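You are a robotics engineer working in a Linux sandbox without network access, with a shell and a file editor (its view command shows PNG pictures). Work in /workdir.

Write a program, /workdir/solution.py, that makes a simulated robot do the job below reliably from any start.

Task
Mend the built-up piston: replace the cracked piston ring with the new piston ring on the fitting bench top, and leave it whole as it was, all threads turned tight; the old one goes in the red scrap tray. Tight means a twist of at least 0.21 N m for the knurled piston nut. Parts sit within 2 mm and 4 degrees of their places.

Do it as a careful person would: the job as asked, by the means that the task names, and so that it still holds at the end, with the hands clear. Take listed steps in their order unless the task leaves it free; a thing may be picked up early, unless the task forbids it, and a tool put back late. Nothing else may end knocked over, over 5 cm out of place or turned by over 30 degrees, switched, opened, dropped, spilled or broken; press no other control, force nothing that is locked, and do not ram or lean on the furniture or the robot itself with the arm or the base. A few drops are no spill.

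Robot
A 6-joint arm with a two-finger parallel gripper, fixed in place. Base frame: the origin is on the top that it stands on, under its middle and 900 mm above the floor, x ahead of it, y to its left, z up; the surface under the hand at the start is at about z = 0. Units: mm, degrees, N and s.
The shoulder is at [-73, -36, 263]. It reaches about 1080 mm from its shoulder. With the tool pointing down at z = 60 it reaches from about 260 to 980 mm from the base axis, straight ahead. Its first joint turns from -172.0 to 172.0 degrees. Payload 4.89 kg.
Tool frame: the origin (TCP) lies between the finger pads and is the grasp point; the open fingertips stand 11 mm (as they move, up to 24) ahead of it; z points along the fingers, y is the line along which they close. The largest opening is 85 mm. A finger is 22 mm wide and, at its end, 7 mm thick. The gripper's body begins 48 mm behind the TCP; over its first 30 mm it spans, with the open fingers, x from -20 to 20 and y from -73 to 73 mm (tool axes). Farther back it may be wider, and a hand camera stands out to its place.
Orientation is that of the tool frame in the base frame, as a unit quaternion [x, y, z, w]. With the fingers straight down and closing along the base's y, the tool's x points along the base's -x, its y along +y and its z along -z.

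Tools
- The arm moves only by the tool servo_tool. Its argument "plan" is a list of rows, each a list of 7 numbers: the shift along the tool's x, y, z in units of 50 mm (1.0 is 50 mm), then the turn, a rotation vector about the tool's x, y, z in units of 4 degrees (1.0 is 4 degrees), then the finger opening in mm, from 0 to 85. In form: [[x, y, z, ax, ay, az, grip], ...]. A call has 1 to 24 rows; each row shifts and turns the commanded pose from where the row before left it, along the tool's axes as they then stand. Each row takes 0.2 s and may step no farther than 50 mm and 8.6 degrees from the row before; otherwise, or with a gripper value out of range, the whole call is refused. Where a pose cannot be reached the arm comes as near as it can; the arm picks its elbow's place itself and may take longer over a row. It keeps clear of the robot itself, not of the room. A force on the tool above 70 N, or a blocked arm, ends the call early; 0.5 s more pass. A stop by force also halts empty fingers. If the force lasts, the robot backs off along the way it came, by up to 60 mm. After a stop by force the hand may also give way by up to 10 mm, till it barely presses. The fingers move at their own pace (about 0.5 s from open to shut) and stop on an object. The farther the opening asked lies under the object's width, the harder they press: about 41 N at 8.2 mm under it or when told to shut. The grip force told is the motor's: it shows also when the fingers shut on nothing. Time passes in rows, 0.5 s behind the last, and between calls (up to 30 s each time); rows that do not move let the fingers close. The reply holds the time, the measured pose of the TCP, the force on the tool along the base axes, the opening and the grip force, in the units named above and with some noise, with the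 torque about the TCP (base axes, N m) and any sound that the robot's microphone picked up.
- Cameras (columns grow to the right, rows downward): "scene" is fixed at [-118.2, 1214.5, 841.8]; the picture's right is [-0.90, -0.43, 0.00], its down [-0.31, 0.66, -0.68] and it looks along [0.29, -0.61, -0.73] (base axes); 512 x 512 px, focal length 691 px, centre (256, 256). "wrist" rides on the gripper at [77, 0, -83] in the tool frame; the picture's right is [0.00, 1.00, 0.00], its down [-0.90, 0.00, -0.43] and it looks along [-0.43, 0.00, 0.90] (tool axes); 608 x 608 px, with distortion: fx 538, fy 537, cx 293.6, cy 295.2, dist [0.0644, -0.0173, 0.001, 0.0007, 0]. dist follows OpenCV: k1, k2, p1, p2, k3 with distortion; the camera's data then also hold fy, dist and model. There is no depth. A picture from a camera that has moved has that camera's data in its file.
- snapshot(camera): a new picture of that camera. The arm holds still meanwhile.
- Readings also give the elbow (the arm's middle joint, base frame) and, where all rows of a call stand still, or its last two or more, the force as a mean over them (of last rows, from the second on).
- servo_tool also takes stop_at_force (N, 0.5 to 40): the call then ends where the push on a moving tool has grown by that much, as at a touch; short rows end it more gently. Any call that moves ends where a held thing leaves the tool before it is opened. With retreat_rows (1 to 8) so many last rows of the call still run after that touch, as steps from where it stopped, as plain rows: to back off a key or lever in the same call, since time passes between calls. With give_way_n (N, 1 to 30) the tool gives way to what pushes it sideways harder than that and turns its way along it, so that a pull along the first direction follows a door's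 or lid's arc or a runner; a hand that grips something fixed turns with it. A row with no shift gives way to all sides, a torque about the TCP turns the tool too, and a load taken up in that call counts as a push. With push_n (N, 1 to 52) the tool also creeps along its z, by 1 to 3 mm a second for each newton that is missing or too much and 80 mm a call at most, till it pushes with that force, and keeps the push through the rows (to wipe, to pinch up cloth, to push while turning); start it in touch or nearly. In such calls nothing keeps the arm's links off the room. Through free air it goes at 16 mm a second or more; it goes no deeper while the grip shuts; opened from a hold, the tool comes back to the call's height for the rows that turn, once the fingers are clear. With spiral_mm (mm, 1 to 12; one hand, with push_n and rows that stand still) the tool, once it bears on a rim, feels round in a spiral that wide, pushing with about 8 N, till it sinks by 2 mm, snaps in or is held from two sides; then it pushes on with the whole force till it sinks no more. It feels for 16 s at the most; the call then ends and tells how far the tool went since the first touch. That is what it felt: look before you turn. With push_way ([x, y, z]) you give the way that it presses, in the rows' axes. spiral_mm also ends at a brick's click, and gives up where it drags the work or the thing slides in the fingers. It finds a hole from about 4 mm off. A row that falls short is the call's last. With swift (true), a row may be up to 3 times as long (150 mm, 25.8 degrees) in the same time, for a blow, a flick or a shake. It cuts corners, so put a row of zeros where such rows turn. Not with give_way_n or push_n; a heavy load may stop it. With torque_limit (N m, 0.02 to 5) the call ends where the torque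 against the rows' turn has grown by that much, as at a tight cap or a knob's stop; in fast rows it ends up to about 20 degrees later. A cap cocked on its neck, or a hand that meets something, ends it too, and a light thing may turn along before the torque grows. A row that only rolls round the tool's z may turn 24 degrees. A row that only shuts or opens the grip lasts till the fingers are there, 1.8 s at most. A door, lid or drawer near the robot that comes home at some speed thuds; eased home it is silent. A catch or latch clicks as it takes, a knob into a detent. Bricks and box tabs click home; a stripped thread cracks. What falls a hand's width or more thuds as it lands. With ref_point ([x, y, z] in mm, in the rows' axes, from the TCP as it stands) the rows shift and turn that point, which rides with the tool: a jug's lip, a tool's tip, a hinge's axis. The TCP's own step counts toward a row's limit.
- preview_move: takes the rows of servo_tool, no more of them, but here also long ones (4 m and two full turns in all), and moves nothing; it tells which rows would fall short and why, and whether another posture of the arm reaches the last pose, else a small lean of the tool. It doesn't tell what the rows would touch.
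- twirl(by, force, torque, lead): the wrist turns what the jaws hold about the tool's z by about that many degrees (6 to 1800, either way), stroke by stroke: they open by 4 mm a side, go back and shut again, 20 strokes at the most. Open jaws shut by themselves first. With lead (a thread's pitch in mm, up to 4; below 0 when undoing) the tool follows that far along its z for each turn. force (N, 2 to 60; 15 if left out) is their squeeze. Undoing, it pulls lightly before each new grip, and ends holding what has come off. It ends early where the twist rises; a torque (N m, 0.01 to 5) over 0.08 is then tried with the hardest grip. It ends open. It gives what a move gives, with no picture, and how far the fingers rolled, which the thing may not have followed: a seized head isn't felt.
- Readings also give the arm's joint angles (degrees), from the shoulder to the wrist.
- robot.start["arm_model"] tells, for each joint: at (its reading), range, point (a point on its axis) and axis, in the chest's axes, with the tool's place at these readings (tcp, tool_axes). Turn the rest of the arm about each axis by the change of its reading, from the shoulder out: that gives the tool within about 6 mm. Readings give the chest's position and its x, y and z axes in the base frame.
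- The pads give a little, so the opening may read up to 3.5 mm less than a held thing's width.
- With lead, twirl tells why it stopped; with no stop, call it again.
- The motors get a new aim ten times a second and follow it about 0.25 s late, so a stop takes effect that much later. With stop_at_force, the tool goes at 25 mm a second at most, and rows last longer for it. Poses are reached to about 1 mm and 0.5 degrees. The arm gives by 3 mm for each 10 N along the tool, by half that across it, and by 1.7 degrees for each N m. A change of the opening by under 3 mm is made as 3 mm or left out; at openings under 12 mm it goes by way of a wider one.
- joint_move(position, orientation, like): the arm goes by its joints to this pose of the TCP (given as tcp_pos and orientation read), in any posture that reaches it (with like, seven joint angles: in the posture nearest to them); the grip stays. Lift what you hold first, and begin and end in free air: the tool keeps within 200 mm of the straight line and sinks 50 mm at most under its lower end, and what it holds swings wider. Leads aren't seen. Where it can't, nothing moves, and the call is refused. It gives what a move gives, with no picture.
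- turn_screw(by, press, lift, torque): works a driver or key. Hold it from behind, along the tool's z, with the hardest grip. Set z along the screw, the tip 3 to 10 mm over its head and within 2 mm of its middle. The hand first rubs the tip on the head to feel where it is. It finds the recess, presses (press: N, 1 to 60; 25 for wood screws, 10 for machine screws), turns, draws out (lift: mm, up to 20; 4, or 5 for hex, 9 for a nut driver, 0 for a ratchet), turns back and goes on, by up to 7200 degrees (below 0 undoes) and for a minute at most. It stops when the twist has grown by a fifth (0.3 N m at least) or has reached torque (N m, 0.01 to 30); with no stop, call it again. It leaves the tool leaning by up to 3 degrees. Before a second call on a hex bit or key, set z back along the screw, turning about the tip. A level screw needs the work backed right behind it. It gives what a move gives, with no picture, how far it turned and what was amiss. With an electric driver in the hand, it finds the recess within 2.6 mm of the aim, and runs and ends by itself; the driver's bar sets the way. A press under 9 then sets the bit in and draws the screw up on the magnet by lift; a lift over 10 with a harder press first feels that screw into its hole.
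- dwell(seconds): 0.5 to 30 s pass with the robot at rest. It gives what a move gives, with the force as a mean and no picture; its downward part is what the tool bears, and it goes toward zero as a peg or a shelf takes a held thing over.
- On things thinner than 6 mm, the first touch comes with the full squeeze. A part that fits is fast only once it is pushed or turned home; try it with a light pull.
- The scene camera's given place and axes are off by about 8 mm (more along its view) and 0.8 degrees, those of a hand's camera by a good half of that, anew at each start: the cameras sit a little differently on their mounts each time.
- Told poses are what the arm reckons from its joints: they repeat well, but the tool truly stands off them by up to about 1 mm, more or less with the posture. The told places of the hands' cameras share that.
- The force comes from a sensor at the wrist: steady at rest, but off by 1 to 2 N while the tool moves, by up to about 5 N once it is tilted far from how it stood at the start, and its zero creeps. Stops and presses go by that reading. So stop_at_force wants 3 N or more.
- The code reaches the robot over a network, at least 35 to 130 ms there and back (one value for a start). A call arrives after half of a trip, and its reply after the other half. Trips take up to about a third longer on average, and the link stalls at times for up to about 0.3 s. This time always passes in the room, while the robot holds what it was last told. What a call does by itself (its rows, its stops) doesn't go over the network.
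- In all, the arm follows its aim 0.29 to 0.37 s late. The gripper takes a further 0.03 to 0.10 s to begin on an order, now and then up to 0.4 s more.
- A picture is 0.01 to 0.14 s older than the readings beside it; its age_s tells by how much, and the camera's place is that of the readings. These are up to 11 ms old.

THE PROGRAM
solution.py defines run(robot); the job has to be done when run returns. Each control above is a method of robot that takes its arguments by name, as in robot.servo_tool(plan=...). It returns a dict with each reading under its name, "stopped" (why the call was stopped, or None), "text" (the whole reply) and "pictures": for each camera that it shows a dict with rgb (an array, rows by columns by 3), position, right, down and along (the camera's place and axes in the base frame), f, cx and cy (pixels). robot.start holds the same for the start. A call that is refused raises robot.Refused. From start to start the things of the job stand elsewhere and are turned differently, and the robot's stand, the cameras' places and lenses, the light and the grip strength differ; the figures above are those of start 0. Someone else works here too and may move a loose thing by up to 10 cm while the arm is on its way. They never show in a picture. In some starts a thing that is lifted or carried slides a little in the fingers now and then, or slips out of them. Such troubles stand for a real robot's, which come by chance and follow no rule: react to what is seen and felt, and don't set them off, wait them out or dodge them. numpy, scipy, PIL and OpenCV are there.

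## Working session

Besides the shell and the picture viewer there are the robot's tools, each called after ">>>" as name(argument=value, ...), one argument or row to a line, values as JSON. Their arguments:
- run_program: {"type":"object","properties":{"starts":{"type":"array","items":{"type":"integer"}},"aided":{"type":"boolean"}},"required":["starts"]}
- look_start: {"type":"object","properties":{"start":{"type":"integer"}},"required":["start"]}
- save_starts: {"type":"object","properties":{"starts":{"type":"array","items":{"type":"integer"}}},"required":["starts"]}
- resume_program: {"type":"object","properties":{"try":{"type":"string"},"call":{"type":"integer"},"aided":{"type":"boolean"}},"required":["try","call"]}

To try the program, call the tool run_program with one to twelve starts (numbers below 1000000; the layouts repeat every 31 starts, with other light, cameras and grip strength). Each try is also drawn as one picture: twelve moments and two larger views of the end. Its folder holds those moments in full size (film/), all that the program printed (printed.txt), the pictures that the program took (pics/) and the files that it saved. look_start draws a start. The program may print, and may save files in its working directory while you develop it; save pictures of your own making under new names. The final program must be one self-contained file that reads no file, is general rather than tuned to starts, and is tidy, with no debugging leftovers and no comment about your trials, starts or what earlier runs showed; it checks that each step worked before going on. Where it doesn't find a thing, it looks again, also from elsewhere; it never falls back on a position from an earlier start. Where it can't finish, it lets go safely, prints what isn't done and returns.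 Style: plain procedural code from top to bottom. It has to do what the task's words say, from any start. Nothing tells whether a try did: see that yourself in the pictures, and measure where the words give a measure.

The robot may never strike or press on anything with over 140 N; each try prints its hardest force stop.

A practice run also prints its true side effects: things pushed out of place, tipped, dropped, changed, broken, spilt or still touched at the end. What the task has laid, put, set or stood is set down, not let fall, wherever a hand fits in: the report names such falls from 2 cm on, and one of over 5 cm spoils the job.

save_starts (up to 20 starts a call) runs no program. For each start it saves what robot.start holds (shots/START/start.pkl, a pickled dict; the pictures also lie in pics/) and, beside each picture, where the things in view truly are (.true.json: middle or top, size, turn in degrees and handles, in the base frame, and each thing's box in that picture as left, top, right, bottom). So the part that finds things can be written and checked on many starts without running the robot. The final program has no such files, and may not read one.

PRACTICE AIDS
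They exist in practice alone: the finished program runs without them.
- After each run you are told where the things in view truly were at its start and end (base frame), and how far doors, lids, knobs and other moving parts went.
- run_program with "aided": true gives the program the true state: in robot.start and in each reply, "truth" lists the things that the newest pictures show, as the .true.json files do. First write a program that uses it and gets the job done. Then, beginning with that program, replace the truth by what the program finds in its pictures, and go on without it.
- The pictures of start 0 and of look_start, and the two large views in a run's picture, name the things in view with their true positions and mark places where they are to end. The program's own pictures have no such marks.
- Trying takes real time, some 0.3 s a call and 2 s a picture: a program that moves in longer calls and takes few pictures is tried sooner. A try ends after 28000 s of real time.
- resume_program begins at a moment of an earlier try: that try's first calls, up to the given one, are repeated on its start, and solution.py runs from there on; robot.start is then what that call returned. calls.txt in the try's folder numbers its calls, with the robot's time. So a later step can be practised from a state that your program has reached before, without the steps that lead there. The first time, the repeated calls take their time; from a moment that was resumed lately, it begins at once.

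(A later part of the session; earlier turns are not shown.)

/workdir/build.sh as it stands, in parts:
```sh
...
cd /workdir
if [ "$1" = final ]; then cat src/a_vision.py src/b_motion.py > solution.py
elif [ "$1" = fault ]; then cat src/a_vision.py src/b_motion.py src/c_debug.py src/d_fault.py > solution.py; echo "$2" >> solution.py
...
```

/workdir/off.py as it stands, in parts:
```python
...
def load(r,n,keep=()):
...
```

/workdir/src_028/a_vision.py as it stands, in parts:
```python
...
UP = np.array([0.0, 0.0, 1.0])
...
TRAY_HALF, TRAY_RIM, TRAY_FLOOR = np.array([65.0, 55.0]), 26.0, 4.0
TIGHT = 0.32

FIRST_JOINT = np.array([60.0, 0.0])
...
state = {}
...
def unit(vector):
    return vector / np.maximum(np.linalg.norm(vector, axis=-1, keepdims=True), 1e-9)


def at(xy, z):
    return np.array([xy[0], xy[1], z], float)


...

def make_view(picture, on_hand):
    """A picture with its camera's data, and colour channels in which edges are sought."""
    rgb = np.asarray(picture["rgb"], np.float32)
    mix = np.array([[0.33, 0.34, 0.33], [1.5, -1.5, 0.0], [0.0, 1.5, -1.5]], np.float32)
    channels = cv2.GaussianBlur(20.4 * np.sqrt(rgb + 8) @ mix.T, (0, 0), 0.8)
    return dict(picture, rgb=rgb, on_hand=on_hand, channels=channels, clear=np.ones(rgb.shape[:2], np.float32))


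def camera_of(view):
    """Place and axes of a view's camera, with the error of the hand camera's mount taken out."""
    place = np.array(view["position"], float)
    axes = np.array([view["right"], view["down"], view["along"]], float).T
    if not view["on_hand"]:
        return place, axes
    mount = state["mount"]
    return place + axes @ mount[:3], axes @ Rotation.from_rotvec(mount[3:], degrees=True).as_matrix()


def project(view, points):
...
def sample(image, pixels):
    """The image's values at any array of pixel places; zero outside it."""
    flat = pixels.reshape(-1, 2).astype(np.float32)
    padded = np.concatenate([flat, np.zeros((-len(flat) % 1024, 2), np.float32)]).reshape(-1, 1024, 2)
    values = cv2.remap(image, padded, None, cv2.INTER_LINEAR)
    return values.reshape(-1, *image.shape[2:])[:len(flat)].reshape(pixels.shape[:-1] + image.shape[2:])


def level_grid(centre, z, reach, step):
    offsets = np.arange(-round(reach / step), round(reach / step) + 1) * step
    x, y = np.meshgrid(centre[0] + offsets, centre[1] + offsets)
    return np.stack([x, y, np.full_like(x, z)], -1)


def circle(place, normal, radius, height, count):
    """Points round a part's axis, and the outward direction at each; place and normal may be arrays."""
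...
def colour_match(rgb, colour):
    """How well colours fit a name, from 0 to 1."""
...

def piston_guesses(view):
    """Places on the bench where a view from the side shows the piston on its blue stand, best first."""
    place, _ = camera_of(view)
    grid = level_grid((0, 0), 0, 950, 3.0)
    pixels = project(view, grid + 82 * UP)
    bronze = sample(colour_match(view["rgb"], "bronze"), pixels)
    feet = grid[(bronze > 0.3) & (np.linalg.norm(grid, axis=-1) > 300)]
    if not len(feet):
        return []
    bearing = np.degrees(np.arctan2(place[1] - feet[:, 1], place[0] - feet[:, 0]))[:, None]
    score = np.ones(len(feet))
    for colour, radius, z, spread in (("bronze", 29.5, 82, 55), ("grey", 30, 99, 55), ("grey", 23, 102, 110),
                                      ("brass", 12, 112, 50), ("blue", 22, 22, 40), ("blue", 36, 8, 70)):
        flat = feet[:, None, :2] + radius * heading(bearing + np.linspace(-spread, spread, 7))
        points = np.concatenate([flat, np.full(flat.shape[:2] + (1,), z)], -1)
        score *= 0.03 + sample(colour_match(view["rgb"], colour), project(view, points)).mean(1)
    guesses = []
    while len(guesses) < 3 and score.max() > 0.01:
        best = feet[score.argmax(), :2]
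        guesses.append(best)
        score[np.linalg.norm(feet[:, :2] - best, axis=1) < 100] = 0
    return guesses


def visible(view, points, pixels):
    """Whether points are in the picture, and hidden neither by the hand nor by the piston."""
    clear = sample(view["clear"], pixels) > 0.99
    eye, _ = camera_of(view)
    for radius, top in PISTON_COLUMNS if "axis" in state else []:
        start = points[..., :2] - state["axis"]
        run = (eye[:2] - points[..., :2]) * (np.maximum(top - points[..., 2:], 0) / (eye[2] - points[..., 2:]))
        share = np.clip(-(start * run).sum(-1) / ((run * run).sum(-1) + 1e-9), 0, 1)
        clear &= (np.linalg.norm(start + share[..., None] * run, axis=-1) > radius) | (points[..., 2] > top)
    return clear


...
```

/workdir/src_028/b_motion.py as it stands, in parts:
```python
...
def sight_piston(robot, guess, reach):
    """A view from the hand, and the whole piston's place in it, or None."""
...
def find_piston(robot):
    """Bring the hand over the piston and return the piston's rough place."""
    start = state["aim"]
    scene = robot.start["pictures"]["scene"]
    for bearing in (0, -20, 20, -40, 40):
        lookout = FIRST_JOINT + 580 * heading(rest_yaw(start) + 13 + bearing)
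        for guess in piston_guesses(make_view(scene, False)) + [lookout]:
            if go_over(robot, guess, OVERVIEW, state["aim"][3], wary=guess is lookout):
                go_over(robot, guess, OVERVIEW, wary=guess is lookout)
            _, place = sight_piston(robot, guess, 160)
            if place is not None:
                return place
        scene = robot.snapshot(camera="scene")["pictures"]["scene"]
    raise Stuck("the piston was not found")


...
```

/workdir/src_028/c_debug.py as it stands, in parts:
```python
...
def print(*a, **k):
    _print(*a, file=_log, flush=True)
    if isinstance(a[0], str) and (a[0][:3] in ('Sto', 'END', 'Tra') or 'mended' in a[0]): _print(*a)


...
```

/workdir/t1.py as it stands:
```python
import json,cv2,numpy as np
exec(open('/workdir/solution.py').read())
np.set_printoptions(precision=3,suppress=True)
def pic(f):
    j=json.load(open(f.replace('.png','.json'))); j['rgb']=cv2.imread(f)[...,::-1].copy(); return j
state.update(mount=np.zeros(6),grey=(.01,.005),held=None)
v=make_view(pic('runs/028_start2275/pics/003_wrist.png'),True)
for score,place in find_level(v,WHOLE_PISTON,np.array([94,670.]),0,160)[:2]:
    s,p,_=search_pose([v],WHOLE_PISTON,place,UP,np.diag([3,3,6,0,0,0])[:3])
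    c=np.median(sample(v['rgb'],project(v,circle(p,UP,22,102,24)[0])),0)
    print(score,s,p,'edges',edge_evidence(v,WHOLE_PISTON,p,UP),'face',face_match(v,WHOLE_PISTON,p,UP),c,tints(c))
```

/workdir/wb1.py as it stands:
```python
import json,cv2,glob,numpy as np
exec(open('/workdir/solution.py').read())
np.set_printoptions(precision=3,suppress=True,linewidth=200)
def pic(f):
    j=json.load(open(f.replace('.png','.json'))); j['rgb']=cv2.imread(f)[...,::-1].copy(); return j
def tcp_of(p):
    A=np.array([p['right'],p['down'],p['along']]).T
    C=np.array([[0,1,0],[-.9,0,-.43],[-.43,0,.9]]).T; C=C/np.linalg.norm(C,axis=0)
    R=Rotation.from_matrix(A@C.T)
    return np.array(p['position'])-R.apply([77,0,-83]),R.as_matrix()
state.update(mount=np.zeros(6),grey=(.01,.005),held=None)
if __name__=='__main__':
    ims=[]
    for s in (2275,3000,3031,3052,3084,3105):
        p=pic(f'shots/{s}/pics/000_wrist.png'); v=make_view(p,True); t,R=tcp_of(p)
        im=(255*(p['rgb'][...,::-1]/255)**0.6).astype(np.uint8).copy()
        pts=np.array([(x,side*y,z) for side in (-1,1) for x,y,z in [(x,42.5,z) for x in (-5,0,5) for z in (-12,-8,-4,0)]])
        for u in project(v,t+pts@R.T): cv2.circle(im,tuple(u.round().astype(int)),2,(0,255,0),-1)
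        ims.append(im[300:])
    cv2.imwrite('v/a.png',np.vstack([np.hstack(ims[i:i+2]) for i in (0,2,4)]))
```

View /workdir/v/a.png

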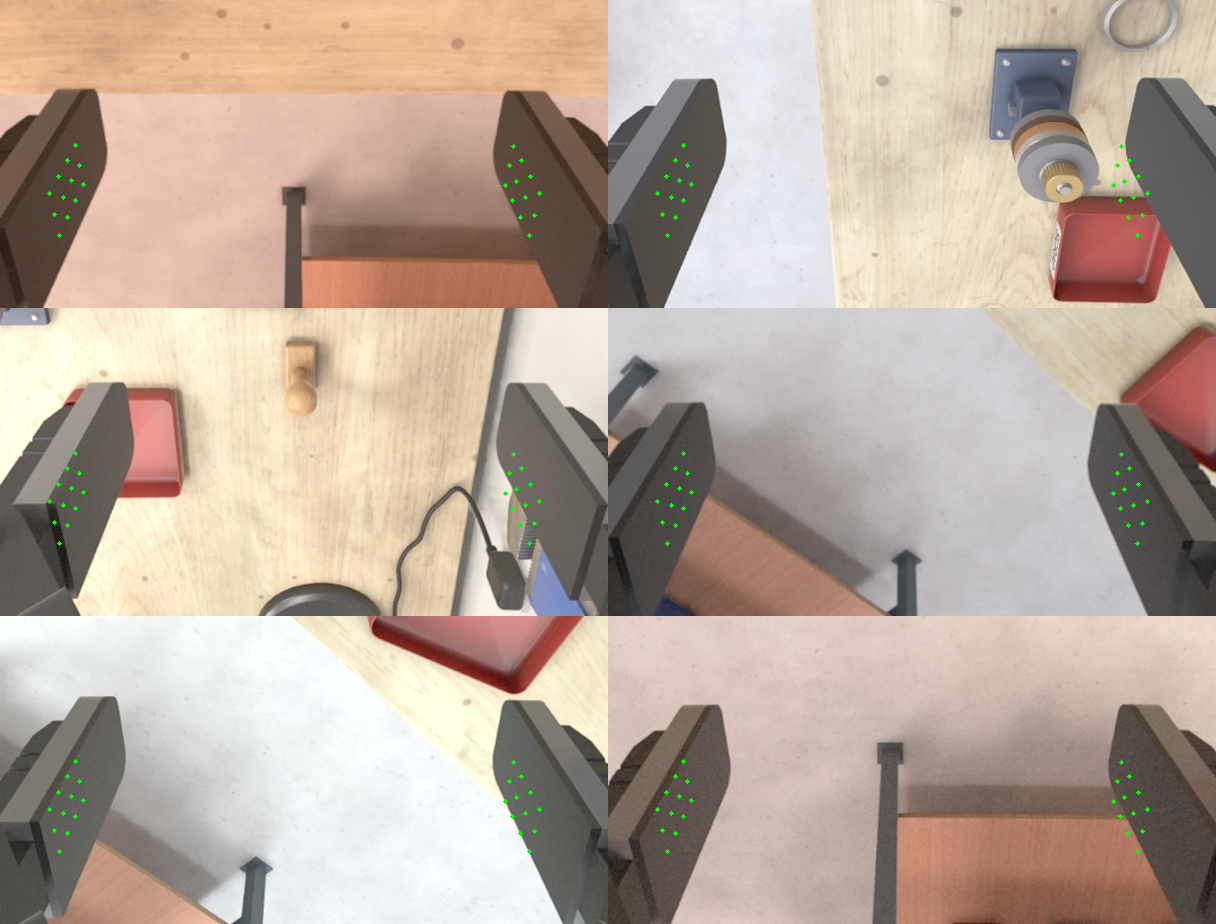

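```bash
cd /workdir && cat > wb2.py <<'EOF'
from wb1 import *
import os,re
def finger(v,half=42.5):
    t,R=tcp_of(v)
    pts=np.array([(x,side*(half+1.5),z) for side in (-1,1) for x in np.arange(0,8.1,1) for z in np.arange(-12,2,1)])
    c=sample(v['rgb'],project(v,t+pts@R.T))
    dark=c[c.sum(1)<=np.percentile(c.sum(1),70)]
    return dark.mean(0)
def lr(c): return np.log([c[0]/c[1],c[2]/c[1]])
if __name__=='__main__':
  seen=set(); rows=[]
  for d in sorted(glob.glob('runs/0[12]*'),reverse=True):
    s=d.split('start')[1]
    if s in seen: continue
    fs=sorted(glob.glob(d+'/pics/*_wrist.png'))
    if len(fs)<11 or not fs[0].endswith('000_wrist.png'): continue
    ps=[pic(f) for f in fs[:11]]
    t,R=tcp_of(ps[2])
    if abs(t[2]-290)>3: continue
    seen.add(s)
    vs=[make_view(p,True) for p in ps]
    ids=(0,1,2,3,6) if s!='2275' else (0,1,3,5,7)
    F=np.array([lr(finger(vs[i])) for i in ids])
    ax=t[:2] if s!='2275' else np.array([94,670.])
    G=[np.median(sample(vs[i]['rgb'],project(vs[i],circle(at(ax,0),UP,22,102,24)[0])),0) for i in ids[2:]]
    W=[np.median(sample(vs[i]['rgb'],project(vs[i],level_grid(ax,0,120,4))).reshape(-1,3),0) for i in ids[2:]]
    g=np.mean([lr(c) for c in G],0); w=np.mean([lr(c) for c in W],0)
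    print(f'{s:>5}',F.mean(0),'sd',F.std(0),'steel',g,'diff',g-F.mean(0),'wood',w,'w-steel',w-g,'levels',finger(vs[2]).mean().round(),np.mean(G).round(),np.mean(W).round())
    rows.append([*(g-F.mean(0)),*(w-g),*(w-F.mean(0)),*g,*w])
  rows=np.array(rows); print(rows.mean(0),rows.std(0))
EOF
python3 wb2.py
```

```text
 2321 [ 0.188 -0.245] sd [0.027 0.058] steel [ 0.115 -0.091] diff [-0.073  0.154] wood [ 0.234 -0.318] w-steel [ 0.119 -0.227] levels 31.0 88.0 112.0
 2275 [ 0.489 -0.398] sd [0.042 0.065] steel [ 0.341 -0.176] diff [-0.148  0.222] wood [ 0.414 -0.4  ] w-steel [ 0.073 -0.224] levels 27.0 97.0 137.0
 2242 [ 0.214 -0.265] sd [0.032 0.059] steel [ 0.151 -0.107] diff [-0.063  0.157] wood [ 0.245 -0.34 ] w-steel [ 0.094 -0.233] levels 31.0 96.0 130.0
 2210 [ 0.124 -0.152] sd [0.027 0.047] steel [ 0.064 -0.032] diff [-0.06  0.12] wood [ 0.159 -0.253] w-steel [ 0.095 -0.221] levels 22.0 82.0 115.0
 2177 [ 0.137 -0.151] sd [0.036 0.052] steel [ 0.106 -0.132] diff [-0.031  0.019] wood [ 0.18  -0.271] w-steel [ 0.074 -0.14 ] levels 34.0 119.0 154.0
 2145 [ 0.184 -0.168] sd [0.023 0.057] steel [ 0.136 -0.064] diff [-0.048  0.104] wood [ 0.208 -0.303] w-steel [ 0.072 -0.239] levels 31.0 111.0 156.0
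 2112 [ 0.001 -0.055] sd [0.018 0.032] steel [-0.023 -0.009] diff [-0.024  0.047] wood [ 0.092 -0.203] w-steel [ 0.115 -0.194] levels 31.0 87.0 113.0
 2080 [ 0.128 -0.142] sd [0.035 0.054] steel [ 0.099 -0.109] diff [-0.03   0.033] wood [ 0.176 -0.269] w-steel [ 0.077 -0.159] levels 32.0 104.0 142.0
 2047 [ 0.089 -0.088] sd [0.021 0.035] steel [ 0.063 -0.052] diff [-0.026  0.036] wood [ 0.125 -0.247] w-steel [ 0.062 -0.195] levels 38.0 113.0 161.0
 2015 [ 0.172 -0.168] sd [0.025 0.042] steel [ 0.2   -0.093] diff [0.028 0.075] wood [ 0.225 -0.288] w-steel [ 0.025 -0.195] levels 29.0 73.0 113.0
 1387 [ 0.186 -0.211] sd [0.027 0.05 ] steel [ 0.122 -0.089] diff [-0.063  0.122] wood [ 0.226 -0.305] w-steel [ 0.103 -0.216] levels 26.0 95.0 128.0
 1353 [ 0.163 -0.12 ] sd [0.028 0.04 ] steel [ 0.178 -0.068] diff [0.015 0.052] wood [ 0.199 -0.265] w-steel [ 0.021 -0.197] levels 37.0 115.0 165.0
 1319 [ 0.079 -0.12 ] sd [0.041 0.061] steel [ 0.039 -0.096] diff [-0.04   0.024] wood [ 0.134 -0.253] w-steel [ 0.095 -0.157] levels 32.0 99.0 139.0
 1285 [ 0.136 -0.138] sd [0.031 0.051] steel [ 0.083 -0.017] diff [-0.054  0.121] wood [ 0.177 -0.276] w-steel [ 0.094 -0.259] levels 33.0 99.0 139.0
 1251 [ 0.087 -0.114] sd [0.032 0.042] steel [ 0.106 -0.174] diff [ 0.019 -0.06 ] wood [ 0.138 -0.252] w-steel [ 0.032 -0.079] levels 37.0 116.0 149.0
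 1217 [ 0.064 -0.157] sd [0.011 0.026] steel [nan nan] diff [nan nan] wood [nan nan] w-steel [nan nan] levels 31.0 60.0 59.0
 1183 [ 0.091 -0.116] sd [0.017 0.026] steel [ 0.065 -0.055] diff [-0.026  0.061] wood [ 0.159 -0.263] w-steel [ 0.094 -0.208] levels 37.0 116.0 160.0
 1149 [ 0.145 -0.218] sd [0.036 0.042] steel [ 0.093 -0.077] diff [-0.052  0.142] wood [ 0.178 -0.323] w-steel [ 0.085 -0.246] levels 25.0 89.0 129.0
 1115 [ 0.068 -0.101] sd [0.011 0.022] steel [0.019 0.018] diff [-0.049  0.12 ] wood [ 0.119 -0.234] w-steel [ 0.1   -0.252] levels 37.0 120.0 167.0
 1081 [ 0.112 -0.087] sd [0.02  0.041] steel [ 0.063 -0.002] diff [-0.049  0.085] wood [ 0.173 -0.202] w-steel [ 0.11 -0.2 ] levels 31.0 107.0 141.0
 1047 [ 0.137 -0.13 ] sd [0.023 0.039] steel [ 0.088 -0.015] diff [-0.05   0.116] wood [ 0.182 -0.242] w-steel [ 0.095 -0.228] levels 33.0 111.0 159.0
 1013 [ 0.135 -0.138] sd [0.024 0.034] steel [ 0.088 -0.007] diff [-0.047  0.131] wood [ 0.175 -0.248] w-steel [ 0.087 -0.241] levels 32.0 113.0 152.0
   27 [ 0.078 -0.097] sd [0.026 0.048] steel [ 0.047 -0.   ] diff [-0.031  0.097] wood [ 0.148 -0.221] w-steel [ 0.101 -0.221] levels 34.0 122.0 150.0
   23 [ 0.052 -0.071] sd [0.025 0.051] steel [0.004 0.047] diff [-0.048  0.118] wood [ 0.107 -0.2  ] w-steel [ 0.103 -0.247] levels 32.0 100.0 132.0
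   21 [ 0.061 -0.072] sd [0.016 0.034] steel [ 0.053 -0.066] diff [-0.007  0.006] wood [ 0.126 -0.214] w-steel [ 0.072 -0.148] levels 29.0 90.0 125.0
  103 [ 0.138 -0.184] sd [0.019 0.033] steel [ 0.082 -0.035] diff [-0.056  0.149] wood [ 0.175 -0.275] w-steel [ 0.093 -0.24 ] levels 32.0 93.0 126.0
   95 [ 0.099 -0.108] sd [0.04  0.051] steel [ 0.069 -0.096] diff [-0.03   0.012] wood [ 0.153 -0.248] w-steel [ 0.084 -0.152] levels 38.0 111.0 155.0
   28 [ 0.1   -0.154] sd [0.032 0.058] steel [ 0.104 -0.182] diff [ 0.005 -0.028] wood [ 0.159 -0.275] w-steel [ 0.055 -0.093] levels 33.0 104.0 128.0
   25 [ 0.062 -0.081] sd [0.016 0.032] steel [0.018 0.022] diff [-0.044  0.103] wood [ 0.116 -0.211] w-steel [ 0.099 -0.233] levels 26.0 91.0 131.0
  106 [ 0.139 -0.175] sd [0.03  0.054] steel [ 0.098 -0.067] diff [-0.04   0.108] wood [ 0.196 -0.265] w-steel [ 0.097 -0.198] levels 29.0 88.0 114.0
  104 [ 0.124 -0.165] sd [0.033 0.049] steel [ 0.069 -0.047] diff [-0.055  0.118] wood [ 0.164 -0.29 ] w-steel [ 0.095 -0.244] levels 29.0 104.0 142.0
  101 [ 0.107 -0.157] sd [0.026 0.047] steel [ 0.063 -0.113] diff [-0.044  0.044] wood [ 0.157 -0.276] w-steel [ 0.094 -0.163] levels 34.0 93.0 123.0
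    8 [ 0.094 -0.168] sd [0.023 0.031] steel [ 0.042 -0.08 ] diff [-0.051  0.088] wood [ 0.146 -0.29 ] w-steel [ 0.103 -0.21 ] levels 35.0 114.0 156.0
    4 [ 0.15  -0.171] sd [0.024 0.045] steel [ 0.106 -0.143] diff [-0.045  0.029] wood [ 0.209 -0.302] w-steel [ 0.104 -0.16 ] levels 31.0 104.0 137.0
   11 [ 0.156 -0.181] sd [0.038 0.051] steel [ 0.093 -0.063] diff [-0.063  0.118] wood [ 0.195 -0.306] w-steel [ 0.102 -0.243] levels 32.0 98.0 144.0
    0 [ 0.109 -0.159] sd [0.023 0.019] steel [ 0.061 -0.063] diff [-0.048  0.095] wood [ 0.124 -0.273] w-steel [ 0.063 -0.21 ] levels 40.0 135.0 180.0
   30 [ 0.124 -0.122] sd [0.03 0.05] steel [ 0.06  -0.029] diff [-0.064  0.093] wood [ 0.167 -0.25 ] w-steel [ 0.107 -0.221] levels 29.0 98.0 131.0
   29 [ 0.123 -0.167] sd [0.019 0.029] steel [ 0.067 -0.033] diff [-0.056  0.134] wood [ 0.155 -0.262] w-steel [ 0.088 -0.228] levels 32.0 109.0 149.0
   26 [ 0.038 -0.058] sd [0.019 0.026] steel [ 0.014 -0.01 ] diff [-0.024  0.048] wood [ 0.082 -0.176] w-steel [ 0.069 -0.166] levels 33.0 108.0 142.0
   24 [ 0.12  -0.193] sd [0.023 0.034] steel [ 0.051 -0.027] diff [-0.069  0.166] wood [ 0.152 -0.281] w-steel [ 0.101 -0.254] levels 23.0 84.0 120.0
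   22 [ 0.123 -0.095] sd [0.022 0.041] steel [0.063 0.039] diff [-0.06   0.134] wood [ 0.168 -0.211] w-steel [ 0.105 -0.25 ] levels 26.0 97.0 138.0
   20 [ 0.119 -0.119] sd [0.044 0.053] steel [ 0.054 -0.015] diff [-0.064  0.104] wood [ 0.158 -0.254] w-steel [ 0.104 -0.239] levels 25.0 82.0 123.0
   99 [ 0.116 -0.121] sd [0.03 0.04] steel [ 0.072 -0.067] diff [-0.044  0.055] wood [ 0.16  -0.267] w-steel [ 0.088 -0.2  ] levels 34.0 114.0 161.0
  112 [ 0.133 -0.141] sd [0.018 0.028] steel [ 0.137 -0.215] diff [ 0.003 -0.074] wood [ 0.174 -0.251] w-steel [ 0.037 -0.036] levels 34.0 118.0 143.0
  110 [ 0.109 -0.167] sd [0.044 0.06 ] steel [ 0.062 -0.114] diff [-0.047  0.053] wood [ 0.16  -0.293] w-steel [ 0.097 -0.179] levels 31.0 105.0 143.0
  109 [ 0.044 -0.06 ] sd [0.019 0.046] steel [ 0.028 -0.084] diff [-0.015 -0.024] wood [ 0.099 -0.224] w-steel [ 0.071 -0.14 ] levels 40.0 115.0 164.0
  107 [ 0.082 -0.137] sd [0.029 0.043] steel [ 0.056 -0.057] diff [-0.026  0.08 ] wood [ 0.119 -0.287] w-steel [ 0.064 -0.23 ] levels 41.0 130.0 176.0
    9 [ 0.103 -0.182] sd [0.019 0.041] steel [ 0.057 -0.086] diff [-0.046  0.096] wood [ 0.148 -0.283] w-steel [ 0.091 -0.198] levels 32.0 104.0 143.0
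    5 [ 0.085 -0.116] sd [0.028 0.047] steel [ 0.053 -0.028] diff [-0.032  0.088] wood [ 0.148 -0.245] w-steel [ 0.095 -0.218] levels 37.0 114.0 149.0
   18 [ 0.154 -0.134] sd [0.017 0.025] steel [ 0.122 -0.059] diff [-0.032  0.074] wood [ 0.205 -0.266] w-steel [ 0.082 -0.207] levels 44.0 136.0 189.0
   15 [ 0.163 -0.172] sd [0.027 0.042] steel [ 0.126 -0.163] diff [-0.037  0.009] wood [ 0.183 -0.295] w-steel [ 0.057 -0.131] levels 35.0 118.0 147.0
    1 [ 0.034 -0.028] sd [0.017 0.03 ] steel [ 0.041 -0.015] diff [0.007 0.014] wood [ 0.104 -0.176] w-steel [ 0.063 -0.161] levels 26.0 98.0 130.0
    7 [ 0.152 -0.187] sd [0.009 0.032] steel [ 0.107 -0.06 ] diff [-0.045  0.127] wood [ 0.202 -0.291] w-steel [ 0.095 -0.231] levels 32.0 94.0 131.0
    3 [ 0.115 -0.179] sd [0.031 0.028] steel [ 0.042 -0.042] diff [-0.073  0.137] wood [ 0.151 -0.285] w-steel [ 0.108 -0.243] levels 33.0 110.0 153.0
   12 [ 0.082 -0.117] sd [0.027 0.034] steel [ 0.028 -0.011] diff [-0.053  0.106] wood [ 0.122 -0.235] w-steel [ 0.094 -0.224] levels 31.0 105.0 144.0
    2 [ 0.071 -0.101] sd [0.016 0.032] steel [ 0.047 -0.052] diff [-0.025  0.049] wood [ 0.125 -0.237] w-steel [ 0.079 -0.185] levels 26.0 97.0 136.0
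    6 [ 0.16  -0.174] sd [0.033 0.045] steel [ 0.125 -0.106] diff [-0.035  0.069] wood [ 0.209 -0.327] w-steel [ 0.084 -0.221] levels 47.0 126.0 173.0
   13 [ 0.122 -0.193] sd [0.007 0.015] steel [ 0.072 -0.072] diff [-0.05   0.121] wood [ 0.165 -0.292] w-steel [ 0.093 -0.22 ] levels 37.0 114.0 150.0
   38 [ 0.148 -0.221] sd [0.019 0.026] steel [ 0.121 -0.231] diff [-0.027 -0.01 ] wood [ 0.192 -0.321] w-steel [ 0.071 -0.09 ] levels 31.0 95.0 124.0
   35 [ 0.132 -0.165] sd [0.02  0.041] steel [ 0.091 -0.086] diff [-0.041  0.078] wood [ 0.196 -0.289] w-steel [ 0.105 -0.203] levels 34.0 108.0 138.0
   33 [ 0.168 -0.214] sd [0.024 0.018] steel [ 0.093 -0.07 ] diff [-0.075  0.143] wood [ 0.185 -0.318] w-steel [ 0.092 -0.248] levels 27.0 107.0 148.0
   31 [ 0.112 -0.162] sd [0.032 0.023] steel [ 0.034 -0.011] diff [-0.078  0.151] wood [ 0.126 -0.245] w-steel [ 0.092 -0.234] levels 34.0 117.0 161.0
   19 [ 0.095 -0.143] sd [0.024 0.049] steel [ 0.069 -0.067] diff [-0.026  0.076] wood [ 0.153 -0.282] w-steel [ 0.084 -0.215] levels 37.0 106.0 142.0
   17 [ 0.117 -0.148] sd [0.039 0.053] steel [ 0.071 -0.034] diff [-0.047  0.115] wood [ 0.168 -0.269] w-steel [ 0.098 -0.235] levels 22.0 81.0 117.0
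   16 [ 0.107 -0.103] sd [0.017 0.025] steel [0.045 0.032] diff [-0.063  0.135] wood [ 0.147 -0.217] w-steel [ 0.102 -0.25 ] levels 29.0 92.0 127.0
   14 [ 0.18  -0.206] sd [0.019 0.031] steel [ 0.125 -0.101] diff [-0.055  0.105] wood [ 0.206 -0.322] w-steel [ 0.08  -0.221] levels 38.0 116.0 165.0
   10 [ 0.098 -0.191] sd [0.018 0.018] steel [ 0.042 -0.061] diff [-0.056  0.13 ] wood [ 0.135 -0.288] w-steel [ 0.093 -0.227] levels 39.0 120.0 161.0
[nan nan nan nan nan nan nan nan nan nan] [nan nan nan nan nan nan nan nan nan nan]/workdir/wb2.py:9: RuntimeWarning: invalid value encountered in scalar divide
  def lr(c): return np.log([c[0]/c[1],c[2]/c[1]])
```

```bash
cd /workdir && cat > wb3.py <<'EOF'
from wb2 import *
import pickle
def truth(s):
    for cam in ('scene','wrist'):
        for t in json.load(open(f'shots/{s}/pics/000_{cam}.true.json'))['things']:
            if t['name'] in('piston follower','knurled piston nut'): return np.array(t['centre'][:2])
def starts(): return sorted(int(d.split('/')[1]) for d in glob.glob('shots/*'))
def woodat(v,ax,r=130):
    g=level_grid(ax,0,r,4); c=sample(v['rgb'],project(v,g)).reshape(-1,3); c=c[c.min(1)>5]
    return np.median(c,0) if len(c)>500 else None
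if __name__=='__main__':
  out={}
  for s in starts():
    ax=truth(s)
    sv=make_view(pic(f'shots/{s}/pics/000_scene.png'),False); wv=make_view(pic(f'shots/{s}/pics/000_wrist.png'),True)
    gs=piston_guesses(sv); e=[round(float(np.linalg.norm(g-ax))) for g in gs]
    f=finger(wv); w=woodat(sv,ax)
    out[s]=dict(e=e,f=lr(f),fl=f.mean(),w=lr(w),wl=w.mean(),bright=np.percentile(wv['rgb'].mean(-1),70),
      noise=float(np.median(abs(cv2.Laplacian(wv['rgb'][...,1],-1)))))
    if not e or e[0]>40: print('BAD',s,e,lr(w),w)
  pickle.dump(out,open('wb3.pkl','wb'))
  def top(key,name,n=7):
    o=sorted(out,key=lambda s:key(out[s])); print(name,'low',[(s,round(float(key(out[s])),2)) for s in o[:n]],'\n   high',[(s,round(float(key(out[s])),2)) for s in o[-n:]])
  top(lambda o:o['f'][0],'wrist r/g'); top(lambda o:o['f'][1],'wrist b/g'); top(lambda o:o['bright'],'wrist bright'); top(lambda o:o['fl'],'finger level');top(lambda o:o['noise'],'noise')
  top(lambda o:o['w'][0],'scene r/g'); top(lambda o:o['w'][1],'scene b/g'); top(lambda o:o['wl'],'scene level'); top(lambda o:o['e'][0] if o['e'] else 999,'err')
EOF
python3 wb3.py
```

```text
BAD 18 [48] [ 0.153 -0.267] [191.891 164.68  126.125]
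BAD 3034 [62] [ 0.142 -0.277] [182.449 158.305 119.969]
BAD 3035 [79] [ 0.153 -0.199] [184.444 158.25  129.684]
BAD 3043 [] [ 0.297 -0.409] [237.007 176.133 117.013]
BAD 3070 [60] [ 0.038 -0.196] [203.523 195.978 161.113]
BAD 3073 [42] [ 0.159 -0.298] [198.789 169.567 125.847]
BAD 3076 [771, 825, 33] [ 0.267 -0.328] [206.475 158.02  113.789]
BAD 3080 [71] [ 0.176 -0.271] [194.362 162.941 124.211]
BAD 3087 [] [ 0.068 -0.259] [177.055 165.371 127.688]
BAD 3090 [45] [ 0.115 -0.212] [164.746 146.812 118.732]
BAD 3105 [65] [ 0.166 -0.274] [192.359 162.902 123.883]
BAD 3109 [] [ 0.126 -0.258] [185.774 163.781 126.578]
BAD 3118 [49] [ 0.146 -0.286] [194.688 168.234 126.389]
wrist r/g low [(3055, -0.09), (3110, -0.03), (3118, -0.02), (3040, -0.0), (3006, -0.0), (3065, 0.0), (3084, 0.0)] 
   high [(3085, 0.16), (3042, 0.17), (3054, 0.17), (3018, 0.2), (3105, 0.22), (3030, 0.23), (2275, 0.41)]
wrist b/g low [(3030, -0.28), (2275, -0.27), (3054, -0.26), (3018, -0.25), (3069, -0.25), (3021, -0.23), (3099, -0.23)] 
   high [(3070, -0.0), (3045, -0.0), (3027, -0.0), (1, 0.01), (3110, 0.03), (3055, 0.06), (3072, 0.06)]
wrist bright low [(3004, 127.33), (3085, 140.33), (3081, 141.33), (3036, 142.67), (2, 144.33), (3029, 144.33), (3025, 146.33)] 
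   high [(3014, 221.67), (0, 226.33), (3048, 227.0), (3075, 227.33), (3059, 227.67), (3084, 229.67), (18, 252.67)]
finger level low [(3080, 22.81), (3085, 23.99), (3081, 24.23), (3036, 24.27), (3103, 24.71), (3114, 24.72), (3009, 25.59)] 
   high [(6, 45.14), (3084, 46.19), (3072, 46.45), (18, 46.52), (3070, 47.67), (3031, 52.41), (3004, 52.89)]
noise low [(4, 2.0), (6, 2.0), (9, 2.0), (12, 2.0), (14, 2.0), (19, 2.0), (2275, 2.0)] 
   high [(3078, 5.0), (3091, 5.0), (3103, 5.0), (3105, 5.0), (3009, 6.0), (3071, 6.0), (3077, 6.0)]
scene r/g low [(3070, 0.04), (3112, 0.05), (3087, 0.07), (3045, 0.09), (0, 0.09), (3049, 0.09), (3092, 0.09)] 
   high [(3061, 0.23), (3022, 0.24), (3056, 0.25), (3103, 0.26), (3058, 0.27), (3076, 0.27), (3043, 0.3)]
scene b/g low [(3043, -0.41), (3099, -0.37), (3042, -0.36), (3022, -0.36), (3004, -0.36), (3078, -0.35), (3051, -0.35)] 
   high [(3027, -0.21), (1, -0.2), (3045, -0.2), (3035, -0.2), (3070, -0.2), (3049, -0.19), (3094, -0.19)]
scene level low [(3089, 113.11), (7, 119.19), (9, 126.04), (3081, 129.58), (3003, 132.61), (3004, 133.19), (3025, 135.61)] 
   high [(3053, 190.19), (3110, 195.32), (3102, 195.7), (3069, 195.86), (3028, 195.93), (0, 196.65), (3111, 208.42)]
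err low [(3, 1.0), (3014, 1.0), (3055, 1.0), (3060, 1.0), (3061, 1.0), (3009, 3.0), (3031, 3.0)] 
   high [(3105, 65.0), (3080, 71.0), (3035, 79.0), (3076, 771.0), (3043, 999.0), (3087, 999.0), (3109, 999.0)]
```

```bash
cd /workdir && cat > wb4.py <<'EOF'
from wb3 import *
ims=[]
for s in (3043,3076,3087,3109,3035,3080,3105,3070):
    ax=truth(s); p=pic(f'shots/{s}/pics/000_scene.png'); v=make_view(p,False)
    c=project(v,at(ax,60)); k=4.0; size=380
    M=np.array([[k,0,size/2-k*c[0]],[0,k,size/2-k*c[1]]])
    im=cv2.warpAffine(p['rgb'][...,::-1].copy(),M,(size,size),flags=cv2.INTER_CUBIC); cv2.putText(im,str(s),(3,16),0,.6,(0,255,255),2); ims.append(im)
cv2.imwrite('v/a.png',np.vstack([np.hstack(ims[i:i+4]) for i in (0,4)]))
EOF
python3 wb4.py
```

```text
(no output)
```

View /workdir/v/a.png

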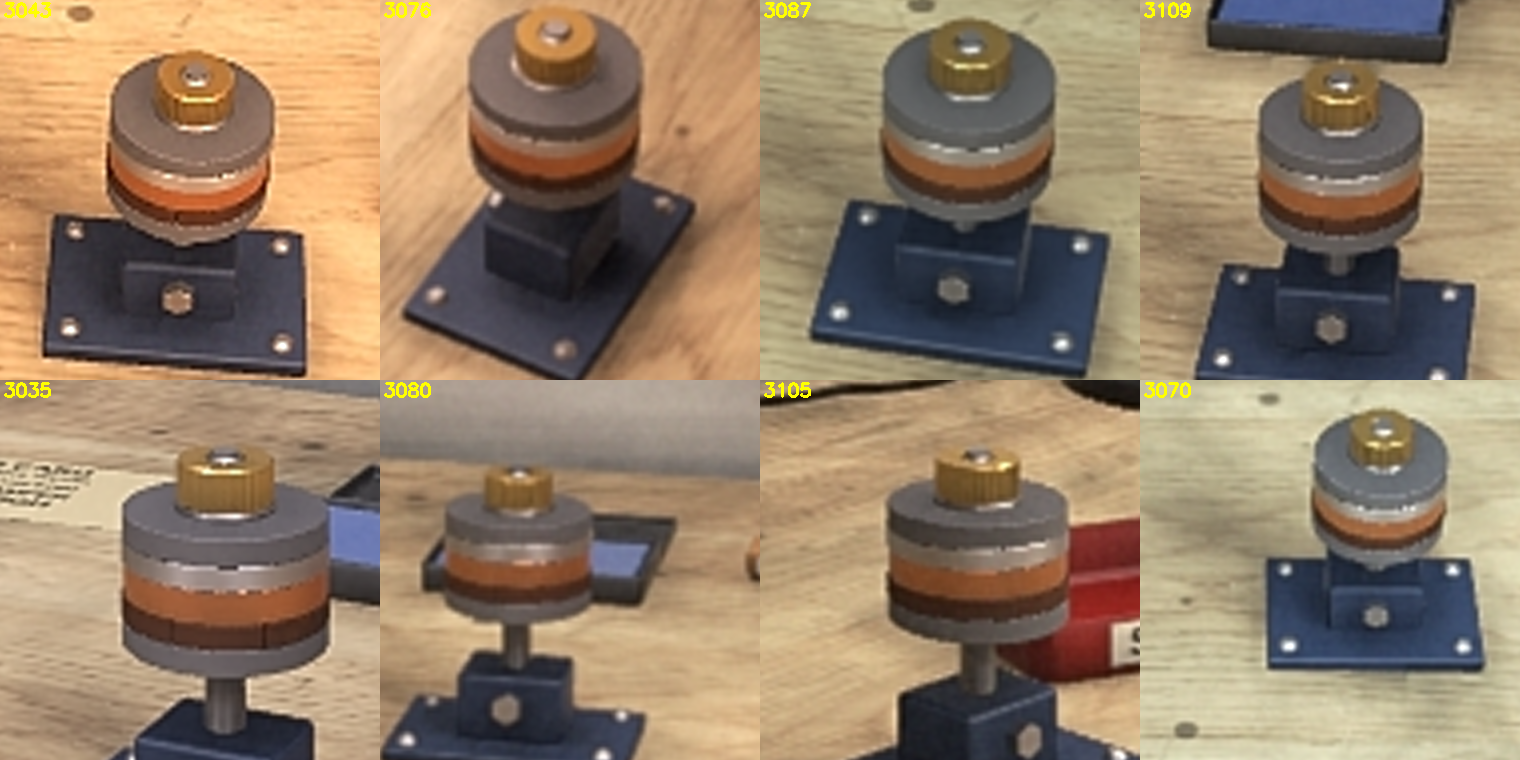

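```bash
cd /workdir && cat > wb5.py <<'EOF'
from wb3 import *
def est(rgb,pd,pw):
    c=rgb[::4,::4].reshape(-1,3).astype(float)+1
    c=c[c.sum(1)>np.percentile(c.sum(1),pd)]
    w=c[:,0]/c[:,2]
    return np.median(c[w>np.percentile(w,pw)],0)
data=[]
for s in starts():
    p=pic(f'shots/{s}/pics/000_scene.png'); data.append(('scene',s,p['rgb'],lr(woodat(make_view(p,False),truth(s)))))
seen=set()
for d in sorted(glob.glob('runs/0[12]*'),reverse=True):
    s=d.split('start')[1]; fs=sorted(glob.glob(d+'/pics/*_wrist.png'))
    if s in seen or len(fs)<11 or not fs[0].endswith('000_wrist.png') or s=='1217': continue
    p=pic(fs[1]); t,R=tcp_of(p)
    if abs(t[2]-290)>3: continue
    seen.add(s); data.append(('wrist',s,p['rgb'],lr(woodat(make_view(p,True),t[:2],120))))
for pd,pw in ((30,50),(30,70),(50,50),(50,70),(40,60),(60,50),(50,30)):
    for cam in ('scene','wrist'):
        E=np.array([lr(est(rgb,pd,pw))-w for c,s,rgb,w in data if c==cam]); N=np.array([lr(est(rgb,pd,pw)) for c,s,rgb,w in data if c==cam])
        print(pd,pw,cam,len(E),'bias',E.mean(0),'sd',E.std(0),'max',abs(E-E.mean(0)).max(0),'median est',np.median(N,0))
EOF
python3 wb5.py
```

```text
30 50 scene 140 bias [-0.002  0.004] sd [0.019 0.027] max [0.072 0.122] median est [ 0.152 -0.279]
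30 50 wrist 66 bias [-0.001 -0.013] sd [0.009 0.009] max [0.029 0.023] median est [ 0.146 -0.268]
30 70 scene 140 bias [ 0.016 -0.015] sd [0.015 0.01 ] max [0.043 0.049] median est [ 0.168 -0.292]
30 70 wrist 66 bias [ 0.009 -0.022] sd [0.009 0.008] max [0.027 0.019] median est [ 0.159 -0.275]
50 50 scene 140 bias [-0.006  0.003] sd [0.012 0.016] max [0.035 0.074] median est [ 0.145 -0.278]
50 50 wrist 66 bias [-0.008 -0.005] sd [0.013 0.012] max [0.056 0.04 ] median est [ 0.14  -0.257]
50 70 scene 140 bias [ 0.005 -0.011] sd [0.011 0.007] max [0.037 0.033] median est [ 0.156 -0.286]
50 70 wrist 66 bias [ 0.    -0.013] sd [0.012 0.011] max [0.047 0.033] median est [ 0.148 -0.268]
40 60 scene 140 bias [ 0.004 -0.007] sd [0.012 0.011] max [0.033 0.063] median est [ 0.155 -0.281]
40 60 wrist 66 bias [-0.    -0.013] sd [0.011 0.01 ] max [0.029 0.024] median est [ 0.146 -0.267]
60 50 scene 140 bias [-0.013  0.007] sd [0.016 0.021] max [0.084 0.093] median est [ 0.141 -0.273]
60 50 wrist 66 bias [-0.014 -0.001] sd [0.016 0.014] max [0.08 0.04] median est [ 0.132 -0.252]
50 30 scene 140 bias [-0.02   0.027] sd [0.019 0.032] max [0.055 0.101] median est [ 0.134 -0.256]
50 30 wrist 66 bias [-0.015  0.002] sd [0.014 0.014] max [0.062 0.041] median est [ 0.13  -0.246]
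```

```bash
cd /workdir && python3 - <<'EOF'
p='src/a_vision.py'
s=open(p).read()
old=s[s.index('def make_view('):s.index('def camera_of(')]
new='''def white_balance(rgb):
    """Gains that take out a camera's colour cast, judged by the bench's wood: the warmest of the light colours."""
    colours = rgb[::4, ::4].reshape(-1, 3) + 1
    colours = colours[colours.sum(1) >= np.percentile(colours.sum(1), 30)]
    warmth = colours[:, 0] / colours[:, 2]
    gains = WOOD / np.median(colours[warmth >= np.percentile(warmth, 70)], 0)
    return (gains / gains.min()).astype(np.float32)


def make_view(picture, on_hand):
    """A picture in true colours with its camera's data, and colour channels in which edges are sought."""
    rgb = np.asarray(picture["rgb"], np.float32)
    gains = state["gains"] if on_hand and "gains" in state else white_balance(rgb)
    mix = np.array([[0.33, 0.34, 0.33], [1.5, -1.5, 0.0], [0.0, 1.5, -1.5]], np.float32)
    channels = cv2.GaussianBlur(20.4 * np.sqrt(rgb + 8) @ mix.T, (0, 0), 0.8)
    return dict(picture, rgb=np.minimum(gains * rgb, 255), gains=gains, on_hand=on_hand, channels=channels,
                clear=np.ones(rgb.shape[:2], np.float32))


'''
s=s.replace(old,new)
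old='TIGHT = 0.32\n'
assert old in s
s=s.replace(old,'WOOD = np.array([1.175, 1.0, 0.755])\n'+old)
old=s[s.index('def piston_guesses('):s.index('    score = np.ones(len(feet))')]
new='''def piston_guesses(view):
    """Places on the bench where a view from the side shows the piston on its blue stand, best first."""
    place, _ = camera_of(view)
    grid = level_grid((0, 0), 0, 950, 3.0)
    pixels = project(view, grid + 29.5 * unit(at(place, 0) - grid) + 82 * UP)
    bronze = sample(colour_match(view["rgb"], "bronze"), pixels)
    feet = grid[(bronze > 0.3) & (np.linalg.norm(grid, axis=-1) > 300)]
    if not len(feet):
        return []
    bearing = np.degrees(np.arctan2(place[1] - feet[:, 1], place[0] - feet[:, 0]))[:, None]
'''
s=s.replace(old,new)
open(p,'w').write(s)
p='src/b_motion.py'
s=open(p).read()
old='''            _, place = sight_piston(robot, guess, 160)
            if place is not None:
                return place
'''
new='''            view, place = sight_piston(robot, guess, 160)
            if place is not None:
                state["gains"] = view["gains"]
                return place
'''
assert old in s
s=s.replace(old,new)
old='"""Bring the hand over the piston and return the piston\'s rough place."""'
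assert old in s
s=s.replace(old,'"""Bring the hand over the piston, keep its camera\'s white balance, and return the piston\'s rough place."""')
open(p,'w').write(s)
EOF
./build.sh final; cat > wb6.py <<'EOF'
from wb3 import *
src=open('/workdir/solution.py').read()
f=src[src.index('def piston_guesses('):src.index('def visible(')].replace('guesses.append(best)','guesses.append((best,score.max()))').replace('score.max() > 0.01','score.max() > 0.0001')
exec(f)
rows=[]
for s in starts():
    ax=truth(s); sv=make_view(pic(f'shots/{s}/pics/000_scene.png'),False)
    gs=piston_guesses(sv); e=[(round(float(np.linalg.norm(g-ax))),round(float(sc),3)) for g,sc in gs]
    rows.append((s,e))
rows.sort(key=lambda r:r[1][0][1] if r[1] and r[1][0][0]<120 else -1)
for r in rows[:10]: print(r)
print('worst err',sorted((r[1][0][0],r[0]) for r in rows if r[1])[-6:]); print('best false',sorted((r[1][1][1],r[0]) for r in rows if len(r[1])>1)[-6:])
EOF
python3 wb6.py; python3 t1.py; python3 - <<'EOF'
import sys; sys.path.insert(0,'/workdir')
from wb1 import *
for d in ('028_start2015','028_start2242'):
    G=np.array([np.log(white_balance(pic(f)['rgb'].astype(np.float32))) for f in sorted(glob.glob(f'runs/{d}/pics/*_wrist.png'))[1:]])
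    print(d,(G[:,0]-G[:,1]).round(2),(G[:,2]-G[:,1]).round(2))
EOF
```

```text
1211 solution.py
(14, [(15, 0.295), (759, 0.018), (727, 0.002)])
(3010, [(10, 0.333), (300, 0.0)])
(3061, [(2, 0.39), (244, 0.001)])
(3053, [(15, 0.42), (285, 0.003), (855, 0.0)])
(3029, [(6, 0.431), (841, 0.001)])
(3062, [(20, 0.435), (925, 0.02), (893, 0.003)])
(6, [(43, 0.439), (621, 0.001), (1282, 0.0)])
(3034, [(42, 0.445), (560, 0.001), (75, 0.0)])
(3055, [(3, 0.456), (257, 0.007), (555, 0.001)])
(3031, [(4, 0.458), (839, 0.022), (815, 0.002)])
worst err [(45, 3016), (51, 3105), (57, 3073), (57, 3080), (60, 3035), (66, 3090)]
best false [(0.022, 3031), (0.026, 3003), (0.026, 3076), (0.031, 3001), (0.032, 3115), (0.039, 3048)]
0.8232996671705552 0.825897996561492 [ 91.256 669.748   0.853] edges 0.8309494721402491 face 0.9879882335662842 [122.429 113.113 111.915] (np.float32(0.025701877), np.float32(0.0033059241), np.float32(362.45764))
0.30929246200826677 0.8258707295620749 [ 91.246 669.708   0.975] edges 0.8309773763469768 face 0.9880007108052572 [122.469 113.136 111.973] (np.float32(0.025741229), np.float32(0.003205849), np.float32(362.5775))
028_start2015 [-0.07 -0.07 -0.07 -0.07 -0.07 -0.08 -0.08 -0.08 -0.08 -0.09 -0.07 -0.1  -0.07 -0.08 -0.07 -0.07 -0.07 -0.06 -0.07 -0.07 -0.07 -0.08 -0.07 -0.07 -0.08 -0.09 -0.09 -0.08 -0.2  -0.18 -0.11 -0.11 -0.08
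 -0.07 -0.08 -0.09 -0.08 -0.08 -0.07 -0.08 -0.07 -0.07 -0.07 -0.07 -0.07 -0.08 -0.06 -0.08 -0.07 -0.08 -0.08 -0.08 -0.07 -0.08 -0.07] [ 0.02  0.02  0.02  0.03  0.03  0.03  0.04  0.02  0.07  0.05  0.02  0.04  0.04  0.05  0.03  0.04  0.02 -0.    0.03  0.02  0.02  0.03  0.01  0.01  0.03  0.02  0.03  0.03  0.01  0.02  0.04  0.03  0.02
  0.02  0.02  0.02  0.02  0.03  0.02  0.03  0.03  0.01  0.01  0.03  0.02  0.02  0.    0.03  0.05  0.04  0.02  0.02  0.02  0.03  0.03]
028_start2242 [-0.09 -0.08 -0.08 -0.09 -0.1  -0.1  -0.09 -0.08 -0.09 -0.09 -0.07 -0.1  -0.09 -0.1  -0.09 -0.09 -0.09 -0.09 -0.09 -0.09 -0.08 -0.08 -0.09 -0.09 -0.08 -0.1  -0.1  -0.09 -0.09 -0.09 -0.08 -0.08 -0.19
 -0.19 -0.1  -0.1  -0.11 -0.1  -0.08 -0.08 -0.09 -0.09 -0.1  -0.09 -0.09 -0.09 -0.09 -0.07 -0.09 -0.09 -0.09 -0.1  -0.09 -0.1  -0.09 -0.09 -0.1  -0.11 -0.12 -0.1  -0.1  -0.11 -0.1  -0.11 -0.1  -0.1
 -0.12] [0.08 0.08 0.08 0.08 0.09 0.1  0.08 0.09 0.1  0.11 0.06 0.08 0.09 0.12 0.1  0.09 0.09 0.1  0.08 0.09 0.08 0.08 0.08 0.08 0.08 0.08 0.09 0.07 0.08 0.08 0.07 0.09 0.08 0.09 0.08 0.08 0.1  0.09 0.07
 0.08 0.08 0.08 0.08 0.08 0.07 0.09 0.09 0.09 0.09 0.08 0.08 0.1  0.09 0.1  0.09 0.08 0.08 0.08 0.08 0.09 0.08 0.08 0.08 0.08 0.08 0.08 0.11]
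```

```bash
cd /workdir && cat src/c_debug.py | head -120; cat odd.sh ev.sh lg.sh; ./build.sh
```

```text
# ---------------------------------------------------------------- DEV ONLY
import pickle, time, traceback
np.set_printoptions(precision=2, suppress=True, linewidth=220)
_dev = dict(n=0, calls=0, depth=0, truth=[])
_print = print
_log = open('log.txt', 'w')
def print(*a, **k):
    _print(*a, file=_log, flush=True)
    if isinstance(a[0], str) and (a[0][:3] in ('Sto', 'END', 'Tra') or 'mended' in a[0]): _print(*a)


def _fmt(x):
    if isinstance(x, dict): return '{}'
    if isinstance(x, (float, np.floating)): return '%.2f' % x
    if isinstance(x, np.ndarray): return str(x.round(2)) if x.size < 10 else 'arr'
    if isinstance(x, (tuple, list)): return '(' + ', '.join(_fmt(y) for y in x[:4]) + ')'
    if callable(x) or isinstance(x, _Robot): return ''
    return str(x)


def _trace(name, enter=False, args=True):
    f = globals()[name]
    def g(*a, **k):
        head = name + '(' + (' '.join(_fmt(x) for x in a if _fmt(x) not in ('', '{}', '({})')) if args else '') + ')'
        if enter: print('  ' * _dev['depth'] + '>', head, 't=%.0f call=%d' % (state['reading']['t'], _dev['calls']))
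        _dev['depth'] += 1
        try: r = f(*a, **k)
        finally: _dev['depth'] -= 1
        extra = ''
        if name == 'measure_hold' and state['held']: extra = 'hold ' + _fmt(state['hold'])
        if name == 'pick_up': extra = 'w %.1f f %.0f' % (state['reading']['gripper_width'], state['reading']['gripper_force'])
        if name == 'calibrate': extra = 'mount ' + _fmt(state['mount'])
        if not enter or r is not None: print('  ' * _dev['depth'] + ' ', head, '->', _fmt(r), extra, '#%d' % (_dev['n'] - 1))
        return r
    globals()[name] = g


for _n in ('bring', 'survey', 'screw_on', 'pick_up', 'put_on_bench', 'put_on_piston', 'put_in_tray', 'start_thread', 'tighten', 'withdraw'): _trace(_n, True)
for _n in ('search_pose', 'calibrate', 'best_approach'): _trace(_n, args=False)
for _n in ('find_tray', 'level_on_bench', 'examine', 'measure_hold', 'meet_nut', 'free_spot', 'set_down', 'find_piston', 'slide_down', 'nut_lifts'): _trace(_n)


class _Robot:
    def __init__(self, robot):
        self.robot, self.start, self.Refused = robot, robot.start, robot.Refused

    def __getattr__(self, name):
        def call(**k):
            r = getattr(self.robot, name)(**k)
            _dev['calls'] += 1
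            if name == 'snapshot':
                keep = {key: (value if key != 'reading' else {a: b for a, b in value.items() if a not in ('pictures', 'arm_model')}) for key, value in state.items() if key != 'clutter'}
                pic = dict(list(r['pictures'].values())[0]); pic.pop('rgb')
                pickle.dump(dict(pic=pic, state=keep, truth=r.get('truth'), call=_dev['calls']), open('s%03d.pkl' % _dev['n'], 'wb'))
                if 'clutter' in state: np.save('clutter.npy', state['clutter'])
                _dev['n'] += 1
            elif r['stopped'] or (state['held'] and r['gripper_force'] < 8) or name == 'twirl' or 'push_n' in k or state['opening'] == 0:
                held = held_pose()[0] if state['held'] else None
                state_before = state['reading']; state['reading'] = r
                held = held_pose()[0] if state['held'] else None
                state['reading'] = state_before
                print('  ' * _dev['depth'] + '   .', name, {a: b for a, b in k.items() if a != 'plan'}, 't', r['t'], r['tcp_pos'], 'part', _fmt(held), 'F', r['contact_force'], 'Tz', r['wrist_torque'][2], 'w', r['gripper_width'], r['gripper_force'], 'j7', r['joint angles'][-1], (r['stopped'] or '').replace('stopped in row ', 'STOP').replace(': the force on the tool', '')[:45], [l for l in r['text'].split('\n') if 'sound' in l or 'hear' in l or 'rolled' in l] or '')
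            return r
        return call


_run = run
def run(robot):
    try: _run(_Robot(robot))
    except Exception: print(traceback.format_exc())
    print('END t', state['reading']['t'], 'calls', _dev['calls'], 'pics', _dev['n'], 'cpu', time.process_time())
#!/bin/sh
for d in runs/$1_start*; do f=$d/log.txt; echo "== $d $(grep -c 'slide_down' $f) slides, $(grep -c 'STOP' $f) stops, $(grep -c '> pick_up' $f) picks; $(tail -1 $f)"; grep "slipped\|-> None\|-> False\|Stopped:\|Traceback\|Error\|({}, False)" $f | grep -v "nut_lifts(5" | sed 's/  */ /g' | cut -c1-110 | head -${2:-8}; done
#!/bin/sh
grep "DROP\|examine\|best_approach\|set_down\|pick_up(.*->\|measure_hold\|Stopped\|slide_down" runs/$1/log.txt | sed 's/  */ /g; s/\[ /[/g; s/best_approach(.*) ->/approach/; s/\(\.[0-9]\)[0-9]/\1/g' | cut -c1-${2:-130}
#!/bin/sh
f=runs/$1/log.txt; [ -f $f ] || f=runs/$1/printed.txt
grep -v "level_on_bench\|free_spot\|calibrate\|servo_tool {} t.*j7 [-0-9. ]*$\|set_down(\|pick_up(.*True" $f | sed 's/  */ /g; s/\[ /[/g' | cut -c1-${2:-170}
1284 solution.py
```

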